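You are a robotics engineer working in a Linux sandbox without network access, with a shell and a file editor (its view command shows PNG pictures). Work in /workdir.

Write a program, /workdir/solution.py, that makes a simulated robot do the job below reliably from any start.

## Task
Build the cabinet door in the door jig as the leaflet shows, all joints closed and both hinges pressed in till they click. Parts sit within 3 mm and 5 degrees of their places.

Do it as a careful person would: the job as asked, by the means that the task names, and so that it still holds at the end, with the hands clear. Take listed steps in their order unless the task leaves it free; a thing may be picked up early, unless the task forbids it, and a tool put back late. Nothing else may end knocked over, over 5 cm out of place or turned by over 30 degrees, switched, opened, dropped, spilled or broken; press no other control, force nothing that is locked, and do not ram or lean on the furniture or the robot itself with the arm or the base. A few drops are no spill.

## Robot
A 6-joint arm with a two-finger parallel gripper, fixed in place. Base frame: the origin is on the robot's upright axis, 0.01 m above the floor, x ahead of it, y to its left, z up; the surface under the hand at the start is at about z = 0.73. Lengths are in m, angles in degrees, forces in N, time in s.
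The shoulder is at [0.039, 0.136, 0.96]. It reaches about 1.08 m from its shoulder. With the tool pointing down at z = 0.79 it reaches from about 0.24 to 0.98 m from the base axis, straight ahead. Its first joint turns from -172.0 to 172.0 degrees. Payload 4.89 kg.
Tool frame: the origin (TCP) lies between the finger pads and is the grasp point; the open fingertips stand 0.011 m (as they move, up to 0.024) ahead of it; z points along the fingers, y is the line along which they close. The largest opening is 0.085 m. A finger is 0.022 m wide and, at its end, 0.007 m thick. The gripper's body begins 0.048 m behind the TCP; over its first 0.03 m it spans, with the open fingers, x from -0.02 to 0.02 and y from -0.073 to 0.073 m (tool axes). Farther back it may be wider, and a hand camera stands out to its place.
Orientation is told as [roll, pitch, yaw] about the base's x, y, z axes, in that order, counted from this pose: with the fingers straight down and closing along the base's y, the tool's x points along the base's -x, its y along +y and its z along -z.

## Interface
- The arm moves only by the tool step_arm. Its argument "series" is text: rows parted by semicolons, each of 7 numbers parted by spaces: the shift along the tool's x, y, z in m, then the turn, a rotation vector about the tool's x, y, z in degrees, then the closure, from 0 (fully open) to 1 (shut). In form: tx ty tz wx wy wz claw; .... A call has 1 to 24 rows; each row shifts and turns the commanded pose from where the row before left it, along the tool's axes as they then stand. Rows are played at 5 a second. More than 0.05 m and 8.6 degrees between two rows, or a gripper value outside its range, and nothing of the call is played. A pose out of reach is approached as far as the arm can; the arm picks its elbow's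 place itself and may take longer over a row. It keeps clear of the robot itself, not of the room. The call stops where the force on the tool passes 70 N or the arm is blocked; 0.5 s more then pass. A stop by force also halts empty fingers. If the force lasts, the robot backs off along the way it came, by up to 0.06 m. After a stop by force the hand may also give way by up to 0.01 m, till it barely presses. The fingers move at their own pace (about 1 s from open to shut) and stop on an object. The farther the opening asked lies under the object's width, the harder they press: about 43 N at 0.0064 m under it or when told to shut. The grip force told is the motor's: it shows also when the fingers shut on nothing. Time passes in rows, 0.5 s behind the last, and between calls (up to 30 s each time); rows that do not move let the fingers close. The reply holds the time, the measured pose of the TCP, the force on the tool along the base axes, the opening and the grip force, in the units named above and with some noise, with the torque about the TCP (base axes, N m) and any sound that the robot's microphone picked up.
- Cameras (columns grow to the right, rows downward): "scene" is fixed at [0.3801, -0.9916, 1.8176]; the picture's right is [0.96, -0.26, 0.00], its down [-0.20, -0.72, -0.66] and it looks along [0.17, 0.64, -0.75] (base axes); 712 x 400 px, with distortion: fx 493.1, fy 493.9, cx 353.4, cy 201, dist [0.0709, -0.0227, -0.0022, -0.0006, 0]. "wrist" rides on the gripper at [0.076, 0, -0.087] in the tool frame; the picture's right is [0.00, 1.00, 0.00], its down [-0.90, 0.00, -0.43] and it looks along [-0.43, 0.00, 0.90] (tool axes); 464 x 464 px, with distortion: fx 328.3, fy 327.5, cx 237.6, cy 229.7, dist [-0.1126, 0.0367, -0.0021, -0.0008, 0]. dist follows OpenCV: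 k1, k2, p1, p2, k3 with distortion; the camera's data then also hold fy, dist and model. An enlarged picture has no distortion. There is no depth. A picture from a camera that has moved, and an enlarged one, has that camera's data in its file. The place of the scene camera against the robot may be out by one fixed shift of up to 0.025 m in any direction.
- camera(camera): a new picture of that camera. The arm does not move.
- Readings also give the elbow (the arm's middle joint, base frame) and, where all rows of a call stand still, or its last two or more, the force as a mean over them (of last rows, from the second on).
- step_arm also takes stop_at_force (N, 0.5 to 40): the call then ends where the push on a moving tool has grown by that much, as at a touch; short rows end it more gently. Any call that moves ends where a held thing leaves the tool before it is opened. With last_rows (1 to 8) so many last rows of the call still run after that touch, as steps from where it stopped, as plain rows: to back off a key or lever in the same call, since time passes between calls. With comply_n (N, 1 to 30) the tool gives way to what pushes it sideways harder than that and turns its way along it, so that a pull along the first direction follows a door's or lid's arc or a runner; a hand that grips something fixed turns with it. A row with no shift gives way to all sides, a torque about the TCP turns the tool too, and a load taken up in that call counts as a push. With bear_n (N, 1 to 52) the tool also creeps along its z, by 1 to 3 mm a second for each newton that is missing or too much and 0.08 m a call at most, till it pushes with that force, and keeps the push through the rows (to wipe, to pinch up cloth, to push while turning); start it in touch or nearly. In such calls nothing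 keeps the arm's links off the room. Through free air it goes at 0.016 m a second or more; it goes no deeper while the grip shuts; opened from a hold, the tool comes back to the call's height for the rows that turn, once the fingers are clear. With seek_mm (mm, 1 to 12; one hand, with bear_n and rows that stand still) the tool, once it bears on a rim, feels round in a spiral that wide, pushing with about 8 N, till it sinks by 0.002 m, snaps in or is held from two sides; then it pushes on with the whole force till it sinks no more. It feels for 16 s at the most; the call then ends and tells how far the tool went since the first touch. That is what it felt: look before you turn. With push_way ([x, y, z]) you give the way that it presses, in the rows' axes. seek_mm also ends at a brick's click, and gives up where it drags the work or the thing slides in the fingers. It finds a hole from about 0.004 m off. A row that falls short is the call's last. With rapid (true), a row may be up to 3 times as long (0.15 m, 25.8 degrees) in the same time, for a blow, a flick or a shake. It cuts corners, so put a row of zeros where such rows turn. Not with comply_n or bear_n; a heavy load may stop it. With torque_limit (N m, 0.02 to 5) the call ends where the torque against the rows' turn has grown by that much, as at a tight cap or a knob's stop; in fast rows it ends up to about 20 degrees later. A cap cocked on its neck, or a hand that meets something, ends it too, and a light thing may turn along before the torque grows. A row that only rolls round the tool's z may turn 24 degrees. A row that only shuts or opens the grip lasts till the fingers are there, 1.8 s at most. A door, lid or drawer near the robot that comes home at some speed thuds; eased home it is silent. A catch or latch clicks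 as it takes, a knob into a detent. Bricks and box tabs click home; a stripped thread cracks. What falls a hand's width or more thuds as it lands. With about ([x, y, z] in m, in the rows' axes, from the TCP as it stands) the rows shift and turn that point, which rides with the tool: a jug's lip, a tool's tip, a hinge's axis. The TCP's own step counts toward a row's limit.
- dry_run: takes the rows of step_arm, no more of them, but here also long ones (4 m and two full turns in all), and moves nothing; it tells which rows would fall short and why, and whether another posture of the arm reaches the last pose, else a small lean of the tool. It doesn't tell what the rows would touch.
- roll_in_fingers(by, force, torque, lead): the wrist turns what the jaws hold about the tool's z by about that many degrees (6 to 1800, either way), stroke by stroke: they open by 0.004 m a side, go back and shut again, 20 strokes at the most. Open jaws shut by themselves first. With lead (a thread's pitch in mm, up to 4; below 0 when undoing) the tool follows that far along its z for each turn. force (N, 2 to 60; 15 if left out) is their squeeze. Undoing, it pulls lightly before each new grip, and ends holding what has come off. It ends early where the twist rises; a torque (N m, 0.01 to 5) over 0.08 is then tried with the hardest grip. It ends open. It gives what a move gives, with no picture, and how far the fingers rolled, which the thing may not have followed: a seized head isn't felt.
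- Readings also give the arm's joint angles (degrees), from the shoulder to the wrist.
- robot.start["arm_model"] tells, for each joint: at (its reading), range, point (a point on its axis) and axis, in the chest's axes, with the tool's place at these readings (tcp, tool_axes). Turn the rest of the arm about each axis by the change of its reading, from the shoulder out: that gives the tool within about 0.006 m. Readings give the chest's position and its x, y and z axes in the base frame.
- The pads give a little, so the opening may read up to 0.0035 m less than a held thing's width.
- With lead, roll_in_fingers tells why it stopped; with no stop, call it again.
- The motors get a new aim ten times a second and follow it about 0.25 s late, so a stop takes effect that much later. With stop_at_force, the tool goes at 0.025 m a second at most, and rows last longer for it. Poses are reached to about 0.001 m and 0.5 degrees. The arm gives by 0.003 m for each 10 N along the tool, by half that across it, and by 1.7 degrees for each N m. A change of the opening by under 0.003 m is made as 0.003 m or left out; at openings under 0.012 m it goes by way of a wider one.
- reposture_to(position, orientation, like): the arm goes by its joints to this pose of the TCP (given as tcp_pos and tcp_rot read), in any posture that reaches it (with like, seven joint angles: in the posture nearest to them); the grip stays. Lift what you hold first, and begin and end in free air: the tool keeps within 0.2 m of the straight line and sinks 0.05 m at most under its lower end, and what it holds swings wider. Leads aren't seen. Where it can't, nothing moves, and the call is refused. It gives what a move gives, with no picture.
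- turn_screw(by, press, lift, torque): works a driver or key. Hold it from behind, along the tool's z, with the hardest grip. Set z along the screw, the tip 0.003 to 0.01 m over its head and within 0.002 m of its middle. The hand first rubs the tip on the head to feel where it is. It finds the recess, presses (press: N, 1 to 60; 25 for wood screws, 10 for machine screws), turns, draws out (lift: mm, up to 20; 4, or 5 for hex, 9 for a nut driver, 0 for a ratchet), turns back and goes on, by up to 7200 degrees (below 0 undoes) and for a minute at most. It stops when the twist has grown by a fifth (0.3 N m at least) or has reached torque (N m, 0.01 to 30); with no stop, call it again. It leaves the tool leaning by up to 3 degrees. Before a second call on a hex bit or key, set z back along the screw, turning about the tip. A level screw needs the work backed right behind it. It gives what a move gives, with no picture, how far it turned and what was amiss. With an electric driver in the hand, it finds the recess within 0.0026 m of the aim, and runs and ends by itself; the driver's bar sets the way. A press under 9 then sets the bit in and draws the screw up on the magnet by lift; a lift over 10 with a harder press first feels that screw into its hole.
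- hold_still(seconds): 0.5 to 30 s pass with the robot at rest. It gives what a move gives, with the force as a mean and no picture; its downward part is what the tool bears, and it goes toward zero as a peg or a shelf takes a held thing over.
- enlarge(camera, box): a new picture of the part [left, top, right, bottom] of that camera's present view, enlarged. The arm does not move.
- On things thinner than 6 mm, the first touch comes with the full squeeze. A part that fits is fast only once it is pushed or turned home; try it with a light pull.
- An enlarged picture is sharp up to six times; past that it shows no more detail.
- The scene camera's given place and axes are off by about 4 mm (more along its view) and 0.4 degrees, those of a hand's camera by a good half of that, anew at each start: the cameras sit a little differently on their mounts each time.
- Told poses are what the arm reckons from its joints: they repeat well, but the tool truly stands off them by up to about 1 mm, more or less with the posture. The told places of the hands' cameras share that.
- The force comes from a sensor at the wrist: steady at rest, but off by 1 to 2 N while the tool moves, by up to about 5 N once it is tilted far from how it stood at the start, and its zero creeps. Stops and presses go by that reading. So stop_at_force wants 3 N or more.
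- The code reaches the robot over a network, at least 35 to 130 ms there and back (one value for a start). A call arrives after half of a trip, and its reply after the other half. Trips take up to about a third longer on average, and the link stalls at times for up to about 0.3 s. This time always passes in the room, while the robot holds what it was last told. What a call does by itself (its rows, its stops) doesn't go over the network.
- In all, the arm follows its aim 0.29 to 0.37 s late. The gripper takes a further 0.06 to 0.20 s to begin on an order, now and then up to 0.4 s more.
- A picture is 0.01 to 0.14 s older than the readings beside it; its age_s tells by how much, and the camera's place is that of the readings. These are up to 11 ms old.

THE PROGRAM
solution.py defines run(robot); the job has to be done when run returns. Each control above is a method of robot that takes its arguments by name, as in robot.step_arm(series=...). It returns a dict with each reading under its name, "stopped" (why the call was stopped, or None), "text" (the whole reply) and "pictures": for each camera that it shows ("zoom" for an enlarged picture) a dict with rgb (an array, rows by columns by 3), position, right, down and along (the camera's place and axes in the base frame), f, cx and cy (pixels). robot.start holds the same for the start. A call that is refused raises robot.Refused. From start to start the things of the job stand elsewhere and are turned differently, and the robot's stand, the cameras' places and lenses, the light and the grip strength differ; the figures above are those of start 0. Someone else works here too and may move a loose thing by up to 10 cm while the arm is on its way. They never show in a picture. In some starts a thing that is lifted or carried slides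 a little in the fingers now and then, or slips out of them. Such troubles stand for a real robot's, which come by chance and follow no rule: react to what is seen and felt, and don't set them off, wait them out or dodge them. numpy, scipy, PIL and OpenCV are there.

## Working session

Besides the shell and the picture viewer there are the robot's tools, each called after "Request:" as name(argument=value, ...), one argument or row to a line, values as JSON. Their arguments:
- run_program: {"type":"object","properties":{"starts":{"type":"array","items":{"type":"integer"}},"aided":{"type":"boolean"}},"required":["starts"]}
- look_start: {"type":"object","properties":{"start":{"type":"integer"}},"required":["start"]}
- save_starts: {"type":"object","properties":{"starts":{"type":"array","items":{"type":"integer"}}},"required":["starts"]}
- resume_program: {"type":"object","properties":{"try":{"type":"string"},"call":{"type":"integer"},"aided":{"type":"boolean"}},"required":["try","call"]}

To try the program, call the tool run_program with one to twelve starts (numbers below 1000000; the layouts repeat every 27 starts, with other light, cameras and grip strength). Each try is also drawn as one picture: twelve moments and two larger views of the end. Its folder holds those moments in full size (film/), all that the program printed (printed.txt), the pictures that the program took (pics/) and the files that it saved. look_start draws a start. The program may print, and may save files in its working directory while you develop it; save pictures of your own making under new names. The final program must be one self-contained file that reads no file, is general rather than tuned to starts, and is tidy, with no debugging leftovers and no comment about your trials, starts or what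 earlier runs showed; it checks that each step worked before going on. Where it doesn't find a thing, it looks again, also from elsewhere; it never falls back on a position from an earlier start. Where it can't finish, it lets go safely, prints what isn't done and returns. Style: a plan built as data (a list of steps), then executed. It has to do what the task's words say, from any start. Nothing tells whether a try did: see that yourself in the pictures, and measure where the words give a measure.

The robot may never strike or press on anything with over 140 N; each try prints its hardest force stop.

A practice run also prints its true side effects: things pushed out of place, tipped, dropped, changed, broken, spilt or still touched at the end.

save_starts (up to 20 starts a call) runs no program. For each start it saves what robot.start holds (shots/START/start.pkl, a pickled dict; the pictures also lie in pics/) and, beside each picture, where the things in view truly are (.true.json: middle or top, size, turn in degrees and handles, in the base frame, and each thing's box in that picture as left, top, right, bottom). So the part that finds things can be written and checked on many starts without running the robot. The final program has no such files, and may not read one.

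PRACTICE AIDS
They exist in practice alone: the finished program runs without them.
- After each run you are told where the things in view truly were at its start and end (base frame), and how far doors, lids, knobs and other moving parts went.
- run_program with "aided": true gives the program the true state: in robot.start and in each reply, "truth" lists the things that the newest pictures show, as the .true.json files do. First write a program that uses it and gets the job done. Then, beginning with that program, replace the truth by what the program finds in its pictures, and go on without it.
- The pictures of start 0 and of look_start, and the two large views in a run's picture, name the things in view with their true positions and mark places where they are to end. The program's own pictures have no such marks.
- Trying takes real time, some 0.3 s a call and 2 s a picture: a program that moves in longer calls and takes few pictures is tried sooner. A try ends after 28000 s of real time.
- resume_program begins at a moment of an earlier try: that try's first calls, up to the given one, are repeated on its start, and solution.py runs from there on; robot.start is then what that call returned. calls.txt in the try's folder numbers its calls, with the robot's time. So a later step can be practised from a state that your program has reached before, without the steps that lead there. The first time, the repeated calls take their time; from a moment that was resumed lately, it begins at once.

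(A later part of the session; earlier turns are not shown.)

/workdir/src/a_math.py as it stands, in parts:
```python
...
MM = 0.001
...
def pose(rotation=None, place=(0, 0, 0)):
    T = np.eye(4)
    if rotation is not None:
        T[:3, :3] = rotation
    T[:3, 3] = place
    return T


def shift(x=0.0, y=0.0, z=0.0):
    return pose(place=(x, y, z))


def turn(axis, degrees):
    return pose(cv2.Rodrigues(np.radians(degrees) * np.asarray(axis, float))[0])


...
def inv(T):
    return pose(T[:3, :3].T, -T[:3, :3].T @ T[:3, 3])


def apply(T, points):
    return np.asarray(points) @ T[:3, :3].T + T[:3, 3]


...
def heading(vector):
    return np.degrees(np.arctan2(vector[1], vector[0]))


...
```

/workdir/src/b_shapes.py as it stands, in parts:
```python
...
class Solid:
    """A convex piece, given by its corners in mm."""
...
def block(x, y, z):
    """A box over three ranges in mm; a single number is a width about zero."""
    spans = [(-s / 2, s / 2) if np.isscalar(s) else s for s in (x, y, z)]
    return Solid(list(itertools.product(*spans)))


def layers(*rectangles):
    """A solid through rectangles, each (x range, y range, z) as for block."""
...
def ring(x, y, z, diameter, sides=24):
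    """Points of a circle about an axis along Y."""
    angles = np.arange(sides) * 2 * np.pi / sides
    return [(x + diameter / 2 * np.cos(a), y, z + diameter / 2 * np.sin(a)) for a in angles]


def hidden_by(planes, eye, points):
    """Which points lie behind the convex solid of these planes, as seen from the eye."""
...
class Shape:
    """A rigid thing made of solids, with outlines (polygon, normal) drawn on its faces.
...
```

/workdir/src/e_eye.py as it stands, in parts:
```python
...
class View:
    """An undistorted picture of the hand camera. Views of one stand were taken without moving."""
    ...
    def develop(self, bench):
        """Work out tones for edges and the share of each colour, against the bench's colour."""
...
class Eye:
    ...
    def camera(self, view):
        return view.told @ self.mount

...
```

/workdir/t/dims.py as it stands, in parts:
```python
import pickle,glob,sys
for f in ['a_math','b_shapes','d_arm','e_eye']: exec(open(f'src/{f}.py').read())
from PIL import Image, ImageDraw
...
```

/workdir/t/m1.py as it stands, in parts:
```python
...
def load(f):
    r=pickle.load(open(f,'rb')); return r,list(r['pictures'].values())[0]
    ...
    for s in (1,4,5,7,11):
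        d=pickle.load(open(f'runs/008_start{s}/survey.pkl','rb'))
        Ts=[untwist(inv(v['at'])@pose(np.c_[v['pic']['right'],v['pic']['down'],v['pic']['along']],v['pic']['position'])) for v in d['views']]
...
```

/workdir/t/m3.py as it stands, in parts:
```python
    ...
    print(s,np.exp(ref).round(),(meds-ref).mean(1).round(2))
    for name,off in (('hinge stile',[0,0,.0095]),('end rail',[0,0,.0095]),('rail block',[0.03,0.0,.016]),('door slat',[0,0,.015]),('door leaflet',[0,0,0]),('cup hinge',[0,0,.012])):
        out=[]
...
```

View /workdir/t/a.png

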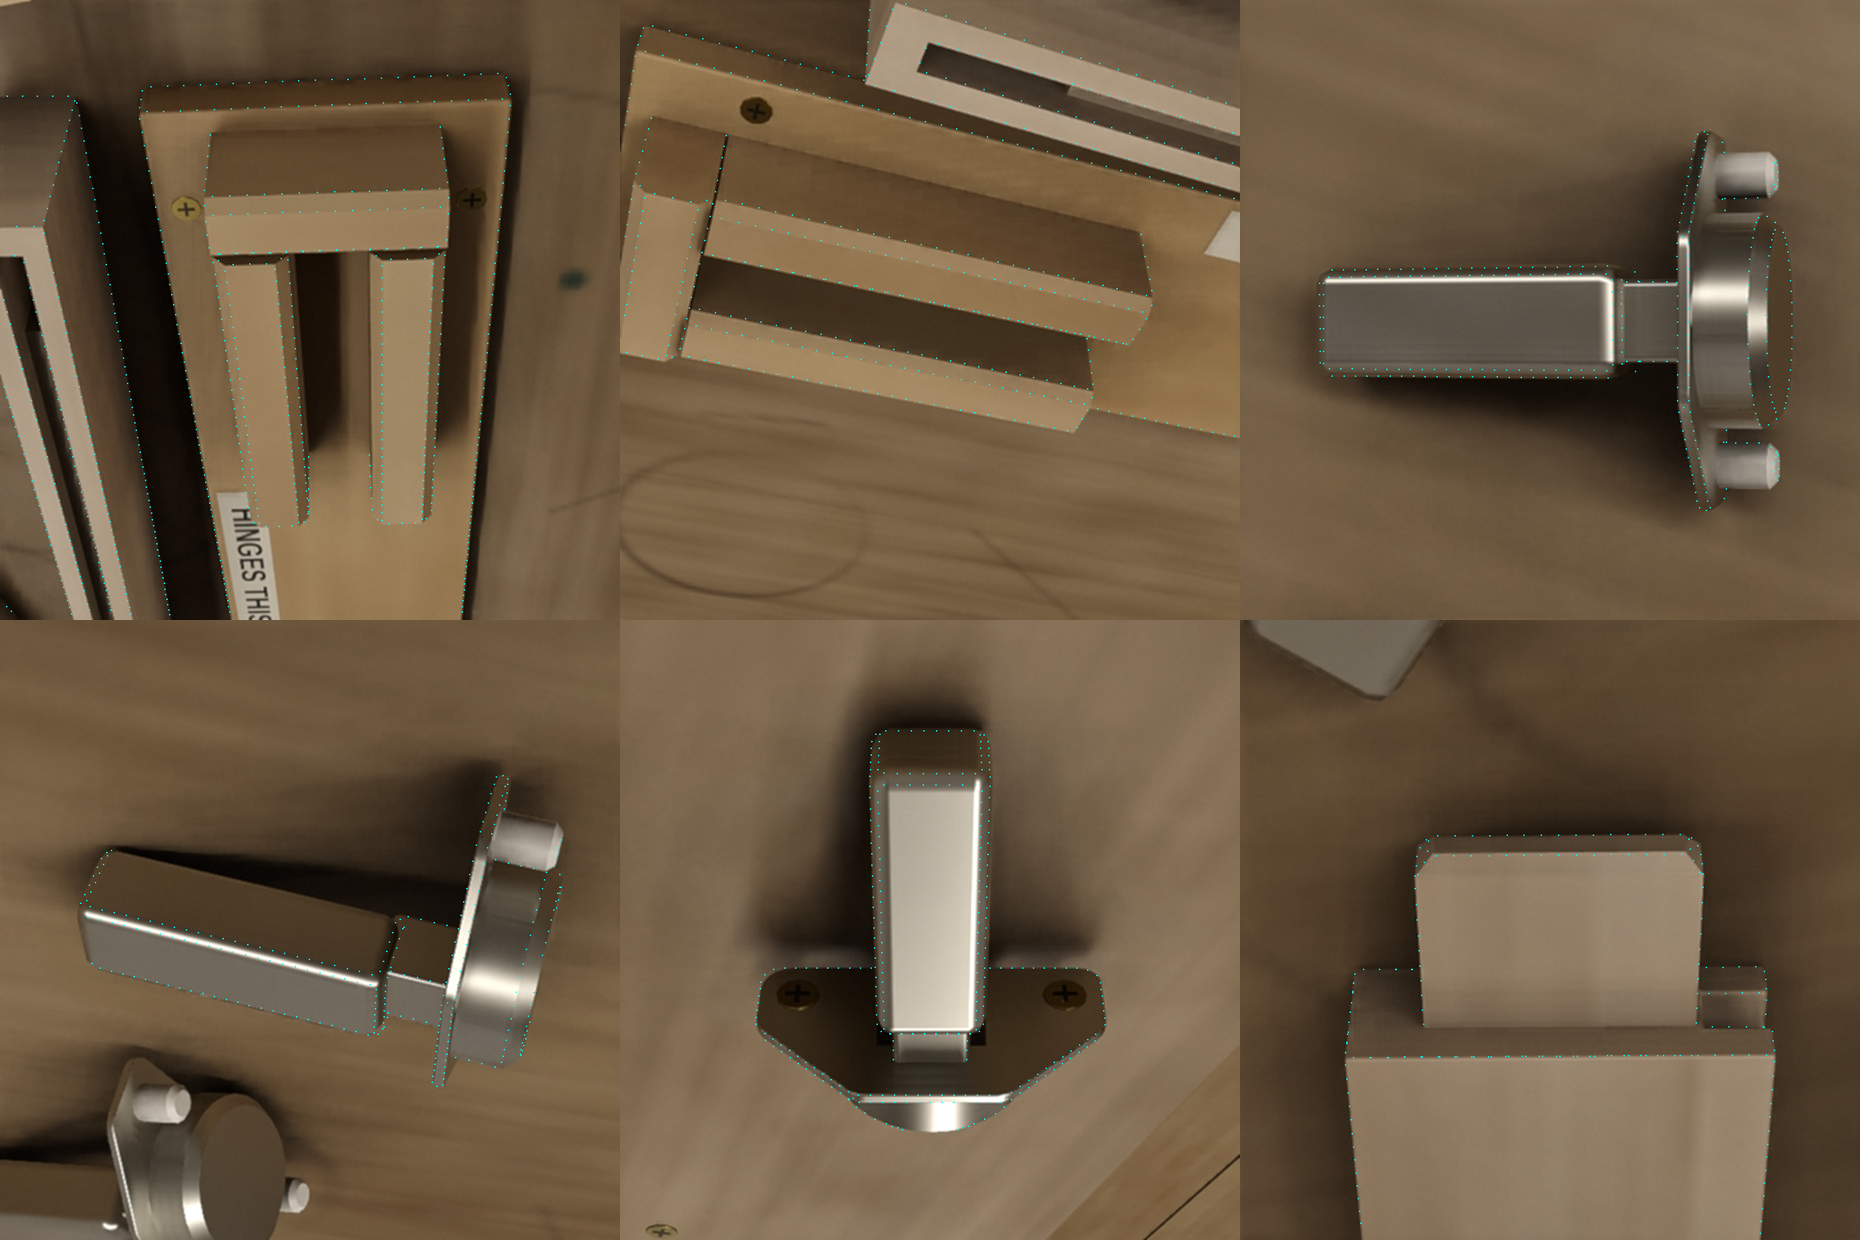

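```bash
cd /workdir
cat > src/c_parts.py <<'E'
# ---------------------------------------------------------------- the kit (mm)

PALE, YELLOW, GREEN, GREY = range(4)


def rectangle(x, y, z):
    return [(x[0], y[0], z), (x[1], y[0], z), (x[1], y[1], z), (x[0], y[1], z)]


def jig_shape():
    solids = [block(440, 90, (-12, 0))]
    for end in (1, -1):
        foot, top = end * np.array([195.8, 213.8]), end * np.array([198.8, 210.8])
        solids.append(layers((foot, 55.8, 0), (foot, 55.8, 25), (top, 55.8, 28)))
        for side in (1, -1):
            run, foot, top = (end * 85, end * 195), side * np.array([9.9, 27.9]), side * np.array([12.9, 24.9])
            solids.append(layers((run, foot, 0), (run, foot, 25), (run, top, 28)))
    return Shape("door jig", YELLOW, solids, [(LABEL, Z)], spacing=6)


def stile_shape(name, groove_side, cups=()):
    outlines = [(rectangle((-186.5, 186.5), (-3.55, 3.55), 25 * groove_side), Z * groove_side)]
    for x in cups:
        outlines += [(ring(x, -9.5, 2.5, 35.4), -Y)] + [(ring(x + d, -9.5, -3.5, 8.8, 10), -Y) for d in (-24, 24)]
    return Shape(name, PALE, [block(390, 19, 50)], outlines, [] if cups else [Z])


def rail_shape(name, width, grooves):
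    tenon = width - 18
    core = (-width / 2 if grooves == 1 else -tenon / 2, tenon / 2)
    solids = [block(width, (3.55, 9.5), 144), block(width, (-9.5, -3.55), 144), block(core, 19, 144),
              layers((tenon - 3, 3.6, -94), (tenon, 6.35, -91.5), (tenon, 6.35, 91.5), (tenon - 3, 3.6, 94))]
    return Shape(name, PALE, solids, twins=[X] if grooves == 1 else [X, Y, Z], spacing=3.5)


def hinge_shape():
    rim = ((12.9, 18.7), (29.6, 3), (30.9, 0.5), (30.9, -11), (29.9, -13), (27.9, -14))
    flange = [(side * x, y, z) for side in (1, -1) for y in (-1.7, 0) for x, z in rim]
    arm = [(side * x, y, z) for side in (1, -1) for y in (-62.6, -11.7)
           for x, z in ((7.5, 1.5), (8.75, 2.7), (8.75, 14.2), (7.5, 15.4))]
    cup = ring(0, 0, 0, 34.6) + ring(0, 8.8, 0, 34.6) + ring(0, 11.3, 0, 30.6)
    dowels = [ring(x, 0, -6, 7.6, 10) + ring(x, 8, -6, 7.6, 10) + ring(x, 10, -6, 5.2, 10) for x in (-24, 24)]
    solids = [Solid(corners) for corners in (arm, flange, cup, *dowels)] + [block(12.5, (-12.5, -1.7), (0.2, 11.2))]
    return Shape("cup hinge", GREY, solids, spacing=2.5)


LABEL = rectangle((-65, 65), (-42, -26), 0)
JIG = jig_shape()
PLAIN_STILE = stile_shape("plain stile", 1)
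HINGE_STILE = stile_shape("hinge stile", -1, cups=(-110, 110))
END_RAIL = rail_shape("end rail", 50, grooves=1)
CENTER_RAIL = rail_shape("center rail", 40, grooves=2)
SLAT = Shape("slat", GREEN, [layers((139, 3, -19.75), (139, 6, -18.25), (139, 6, 18.25), (139, 3, 19.75))],
             twins=[X, Y, Z], spacing=3.5)
HINGE = hinge_shape()
RAIL_BLOCK = Shape("rail block", YELLOW, [block(90, 220, 32)], twins=[Z], spacing=6)
SLAT_BLOCK = Shape("slat block", YELLOW, [block(90, 300, 22)], twins=[Z], spacing=6)
LEAFLET = Shape("leaflet", GREY, [layers((420, 193, 0), (420, (92, 96.5), 265))], spacing=12)


def laid(shape, rotation, lift=0.0):
    """The pose with this rotation in which the shape's lowest point is at the height lift."""
    return shift(z=lift - apply(rotation, shape.corners)[:, 2].min()) @ rotation


def on_face(normal):
    """A rotation that turns this outward normal down."""
    return pose(Rotation.align_vectors([-Z], [normal])[0].as_matrix())


@functools.lru_cache(maxsize=None)
def resting_poses(shape):
    """The ways in which the shape can lie on a level top."""
    if shape is HINGE:
        hull = ConvexHull(shape.corners)
        triangles = shape.corners[hull.simplices]
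        areas = np.linalg.norm(np.cross(triangles[:, 1] - triangles[:, 0], triangles[:, 2] - triangles[:, 0]), axis=1)
        faces = []
        for i in np.argsort(-areas):
            normal = hull.equations[i, :3]
            if areas[hull.equations[:, :3] @ normal > 0.998].sum() > 9e-4 and all(normal @ n < 0.98 for n in faces):
                faces.append(normal)
    else:
        faces = {END_RAIL: [Y, X, -X], CENTER_RAIL: [Y, X], SLAT: [-Z, Y], PLAIN_STILE: [-Z, Y, Z],
                 HINGE_STILE: [Y, -Y, -Z, Z]}.get(shape, [-Z])
    return [laid(shape, on_face(normal)) for normal in faces]


@functools.lru_cache(maxsize=None)
def lying_poses(shape):
    """The resting poses, and for small parts also those leaning or lying on other things."""
    poses = list(resting_poses(shape))
    if shape in (END_RAIL, CENTER_RAIL, SLAT):
        flat = on_face(Y)
        long, across = (X, Z) if shape is SLAT else (Z, X)
        poses += [laid(shape, flat, lift * MM) for lift in (12, 19, 30)]
        poses += [laid(shape, flat @ turn(across, angle)) for angle in (5, 10, 16, 23)]
        poses += [laid(shape, flat @ turn(across, angle), 12 * MM) for angle in (7, 15)]
        poses += [laid(shape, flat @ turn(long, angle)) for angle in (18, 36, 60)]
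    if shape in (END_RAIL, CENTER_RAIL, SLAT, HINGE):
        poses += [shift(z=11 * MM) @ T for T in resting_poses(shape)]
    return poses


E
cat > src/f_find.py <<'E'
class Evidence:
    """Edges and colours of several views, gathered in level layers over a patch of the bench."""

    CELL, LAYER, DIRECTIONS = 2.5 * MM, 6 * MM, 12

    def __init__(self, eye, views, low, high, level, depth=13):
        self.low, self.level = np.asarray(low, float), level
        self.size = np.ceil((np.asarray(high) - low) / self.CELL).astype(int)
        self.layers = np.array([self._layer(eye, views, level + i * self.LAYER) for i in range(depth)])

    def _layer(self, eye, views, height):
        total = np.zeros((self.size[1], self.size[0], 7), np.float32)
        for view in views:
            T = inv(eye.camera(view)) @ shift(*self.low, height)
            lens = np.array([[view.f, 0, view.centre[0]], [0, view.f, view.centre[1]], [0, 0, 1]])
            mapping = lens @ (T[:3, [0, 1, 3]] * [self.CELL, self.CELL, 1])
            tones, colours, clear = (cv2.warpPerspective(image, mapping, tuple(self.size), flags=cv2.INTER_LINEAR | cv2.WARP_INVERSE_MAP)
                                     for image in (view.tones, view.colours, view.clear.astype(np.float32)))
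            dx, dy = cv2.Sobel(tones, -1, 1, 0, scale=0.25), cv2.Sobel(tones, -1, 0, 1, scale=0.25)
            ones = np.ones((1, 3), np.float32)
            cosine, sine = cv2.transform(dx * dx - dy * dy, ones), cv2.transform(2 * dx * dy, ones)
            strength = cv2.magnitude(cosine, sine) + 0.09 ** 2
            clear = cv2.erode(clear, None)
            total += cv2.merge([cosine / strength, sine / strength, colours, np.ones_like(clear)]) * clear[..., None]
        cosine, sine, *colours, _ = cv2.split(total / (total[..., 6:] + 0.3))
        angles = 2 * np.pi * np.arange(self.DIRECTIONS, dtype=np.float32) / self.DIRECTIONS
        edges = [cosine * np.cos(a) + sine * np.sin(a) for a in angles]
        edges = [(edge + cv2.dilate(edge, None)) / 2 for edge in edges]
        return (np.clip(edges + colours, 0, 1) * 255).astype(np.uint8)

    def erase(self, thing):
        """Take out the colour that a found thing accounts for."""
        mask = np.ones(self.layers.shape[2:], np.uint8)
        for solid in thing.shape.solids:
            cells = (apply(thing.pose, solid.corners)[:, :2] - self.low) / self.CELL
            cv2.fillConvexPoly(mask, cv2.convexHull(cells.round().astype(np.int32)), 0)
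        self.layers[:, self.DIRECTIONS + thing.shape.colour] *= mask

    def _pattern(self, shape, posture):
        """Edge points, their directions and skin points of the shape as seen from above."""
        eye = apply(inv(posture), 10 * Z)
        top = len(self.layers) - 0.5

        def in_sight(points, wanted, count):
            wanted &= apply(posture, points)[:, 2] < top * self.LAYER
            for solid in shape.solids:
                wanted &= ~hidden_by(solid.planes, eye, points)
            chosen = np.flatnonzero(wanted)
            return chosen[np.linspace(0, len(chosen) - 1, min(count, len(chosen))).astype(int)]

        up = posture[2, :3]
        facing = shape.normals @ up > 0.05
        flat = np.abs(shape.tangents @ up) < 0.6
        edges = in_sight(shape.points, ((facing[0] != facing[1]) | (facing[0] & shape.sharp)) & flat, 72)
        skin = in_sight(shape.skin, shape.skin_normals @ up > 0.5, 24)
        tangents = shape.tangents[edges] @ posture[:3, :3].T
        return apply(posture, shape.points[edges]), heading(tangents.T) + 90, apply(posture, shape.skin[skin])

    def guesses(self, shape, count):
        """The likeliest poses of the shape, as (score, pose), well apart from each other."""
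        _, channels, rows, columns = self.layers.shape
        flat = self.layers.ravel()
        coloured = self.layers[:, self.DIRECTIONS + shape.colour] > 100
        coloured[:, 1::2, ::2] = coloured[:, ::2, 1::2] = False
        found = []
        for posture in lying_poses(shape):
            edges, normals, skin = self._pattern(shape, posture)
            anchor = skin[np.linalg.norm(skin - skin.mean(0), axis=1).argmin()]
            anchors = coloured[int(round(anchor[2] / self.LAYER))].astype(np.uint8)
            cells = np.flatnonzero(cv2.dilate(anchors, None, iterations=6)[::2, ::2].repeat(2, 0).repeat(2, 1)[:rows, :columns])
            cells = cells[(cells // columns + cells % columns) % 2 == 0]
            for yaw in np.arange(0, 360, min(7, np.degrees(2 * self.CELL / shape.radius))):
                T = turn(Z, yaw) @ shift(-anchor[0], -anchor[1])

                def mean(points, channel, cells):
                    x, y, layer = (apply(T, points) / [self.CELL, self.CELL, self.LAYER]).round().astype(int).T
                    offsets = ((layer * channels + channel) * rows + y) * columns + x
                    return flat.take(offsets[:, None] + cells, mode="clip").mean(0) / 255

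                colour = self.DIRECTIONS + shape.colour
                likely = cells[mean(skin[::4], colour, cells) > 0.25]
                if not len(likely):
                    continue
                direction = ((normals + yaw) / 180 * self.DIRECTIONS).round().astype(int) % self.DIRECTIONS
                likely = likely[np.argsort(-mean(edges[::4], direction[::4], likely))[:300]]
                scores = mean(edges, direction, likely) * np.sqrt(mean(skin, colour, likely))
                for i in np.argsort(-scores)[:2 + 2 * count:2]:
                    place = self.low + np.array([likely[i] % columns, likely[i] // columns]) * self.CELL
                    found.append((scores[i], shift(*place, self.level) @ T @ posture))
        kept = []
        for score, T in sorted(found, key=lambda item: -item[0])[:1500]:
            if len(kept) < count and all(mismatch(shape, T, other) > 12 * MM for _, other in kept):
                kept.append((score, T))
        return kept


def mismatch(shape, A, B):
    """How far the shape's corners lie apart between two poses, twins counting as the same."""
    return min(np.linalg.norm(apply(A @ twin, shape.corners) - apply(B, shape.corners), axis=1).max()
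               for twin in shape.twins)


E
cat > t/f1.py <<'E'
import pickle,glob,sys,time
for f in ['a_math','b_shapes','c_parts','d_arm','e_eye','f_find']: exec(open(f'src/{f}.py').read())
print([T[2].round(2) for T in resting_poses(HINGE)])
for s in map(int,sys.argv[1:]):
    d=pickle.load(open(f'runs/008_start{s}/survey.pkl','rb'))
    V=[View(v['pic'],v['gap'],i) for i,v in enumerate(d['views'])]
    bench=np.median(np.vstack([v.rgb[v.clear][::7] for v in V[4:8]]),0)
    for v in V: v.develop(bench)
    tr={(t['name'],tuple(t['centre'])):t for v in d['views'] for t in v['truth']}
    z0=[t['foot_top_z'][0] for t in tr.values() if t['name']=='hinge stile'][0]
    eye=Eye(); t=time.time()
    E=Evidence(eye,V[:8],(.38,-.85),(1.15,.65),z0); print(s,'evid',time.time()-t,z0)
    for sh in (HINGE_STILE,PLAIN_STILE,JIG,RAIL_BLOCK,LEAFLET,SLAT,SLAT_BLOCK,END_RAIL,CENTER_RAIL,HINGE):
        t=time.time(); G=E.guesses(sh,10 if sh in(SLAT,END_RAIL,HINGE) else 4); o=[]
        for sc,T in G:
            m=apply(T,sh.middle); k=min(tr,key=lambda k:np.linalg.norm(m-k[1])); o.append(f'{sc:.2f}:{k[0][:2]}{list(tr).index(k)}/{np.linalg.norm(m-k[1])*1e3:.0f}')
        print('  ',sh.name,f'{time.time()-t:.1f}s',*o)
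E
python3 t/f1.py 0 7 11
```

```text
[array([-0.1 ,  0.28,  0.96,  0.02]), array([ 0.  ,  0.05, -1.  ,  0.02]), array([-0.68,  0.1 , -0.72,  0.02]), array([ 0.68,  0.1 , -0.72,  0.02]), array([-0.94,  0.34,  0.  ,  0.03]), array([0.94, 0.34, 0.  , 0.03]), array([ 0.  , -1.  ,  0.  ,  0.01])]
0 evid 0.8404405117034912 0.73
   hinge stile 0.6s 0.84:hi12/2 0.82:hi12/2 0.80:pl0/3 0.78:pl0/6
   plain stile 0.5s 0.84:hi12/3 0.82:hi12/4 0.81:pl0/3 0.77:pl0/4
   door jig 0.3s 0.56:pl0/85 0.56:pl0/83 0.52:pl0/89 0.51:pl0/80
   rail block 0.2s 0.83:ra15/1 0.63:ra15/7 0.56:ra15/6 0.50:ra15/3
   leaflet 0.1s 0.61:do17/7 0.59:do17/186 0.58:do17/27 0.58:do17/185
   slat 0.4s 0.77:do6/11 0.77:do9/11 0.76:do8/11 0.76:do9/2 0.76:do6/3 0.75:do7/6 0.75:do10/12 0.75:do7/11 0.75:do5/10 0.75:do11/11
   slat block 0.2s 0.57:ra15/15 0.55:ra15/32 0.53:pl0/122 0.52:ra15/15
   end rail 1.5s 0.77:pl0/55 0.77:pl0/57 0.77:pl0/69 0.76:pl0/35 0.76:pl0/37 0.76:pl0/89 0.76:pl0/101 0.76:pl0/81 0.76:pl0/72 0.75:pl0/94
   center rail 1.3s 0.79:pl0/89 0.79:pl0/37 0.79:pl0/74 0.79:pl0/9
   cup hinge 0.5s 0.50:cu14/2 0.46:cu14/13 0.45:cu13/12 0.45:do17/216 0.44:cu13/12 0.43:cu13/15 0.43:cu13/3 0.42:do17/128 0.42:cu13/11 0.42:en2/144
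7 evid 0.7445249557495117 0.745
   hinge stile 0.5s 0.80:hi12/2 0.80:hi12/2 0.73:hi12/14 0.72:hi12/12
   plain stile 0.4s 0.83:hi12/2 0.82:hi12/2 0.75:hi12/13 0.74:hi12/20
   door jig 0.3s 0.48:pl0/85 0.46:pl0/85 0.38:pl0/91 0.37:pl0/79
   rail block 0.2s 0.78:ra15/3 0.60:ra15/11 0.54:ra15/4 0.51:ra15/1
   leaflet 0.1s 0.66:do17/192 0.64:do17/193 0.59:do17/195 0.55:do17/191
   slat 0.5s 0.79:do4/11 0.78:do5/11 0.77:do6/11 0.77:do5/14 0.77:do7/11 0.76:do5/5 0.75:do6/14 0.75:do6/5 0.75:do7/14 0.74:do7/6
   slat block 0.2s 0.55:ra15/16 0.53:ra15/30 0.52:ra15/40 0.52:ra15/27
   end rail 1.4s 0.73:en1/2 0.73:en1/4 0.71:pl0/93 0.70:pl0/18 0.70:pl0/88 0.70:pl0/18 0.70:pl0/5 0.70:pl0/101 0.69:pl0/30 0.68:pl0/80
   center rail 1.2s 0.73:pl0/79 0.73:pl0/49 0.73:pl0/62 0.72:pl0/97
   cup hinge 0.4s 0.49:cu13/2 0.45:cu13/14 0.42:do17/129 0.41:do17/215 0.40:do17/222 0.40:do17/206 0.40:cu13/14 0.39:cu13/12 0.39:do17/157 0.38:do17/161
11 evid 0.7631852626800537 0.742
   hinge stile 0.7s 0.75:hi12/3 0.73:hi12/5 0.71:pl0/8 0.70:pl0/3
   plain stile 0.5s 0.76:hi12/5 0.74:hi12/4 0.73:pl0/3 0.72:hi12/10
   door jig 0.2s 0.45:ce3/31 0.42:ce3/41 0.41:ce3/28 0.36:ce3/35
   rail block 0.1s 0.76:ra15/2 0.56:ra15/6 0.51:ra15/5 0.51:ra15/5
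   leaflet 0.1s 0.46:en1/228 0.43:en1/234 0.42:en1/224 0.42:en1/226
   slat 0.4s 0.81:do7/11 0.78:do8/12 0.78:do9/11 0.77:do10/11 0.76:do6/11 0.74:do11/12 0.74:do6/14 0.73:do9/15 0.73:sl16/12 0.73:do10/14
   slat block 0.2s 0.58:ra15/40 0.55:ra15/19 0.54:ra15/41 0.54:ra15/29
   end rail 1.6s 0.72:en2/8 0.70:pl0/40 0.70:pl0/85 0.69:hi12/71 0.69:pl0/1 0.69:en2/11 0.69:pl0/23 0.69:pl0/98 0.69:hi12/78 0.69:hi12/77
   center rail 1.3s 0.73:ce3/8 0.73:hi12/71 0.73:pl0/22 0.72:pl0/11
   cup hinge 0.3s 0.50:cu14/2 0.45:cu14/10 0.44:cu14/12 0.44:cu13/1 0.42:cu14/15 0.42:cu14/14 0.41:cu14/12 0.41:cu14/8 0.41:cu13/39 0.41:cu14/3
```

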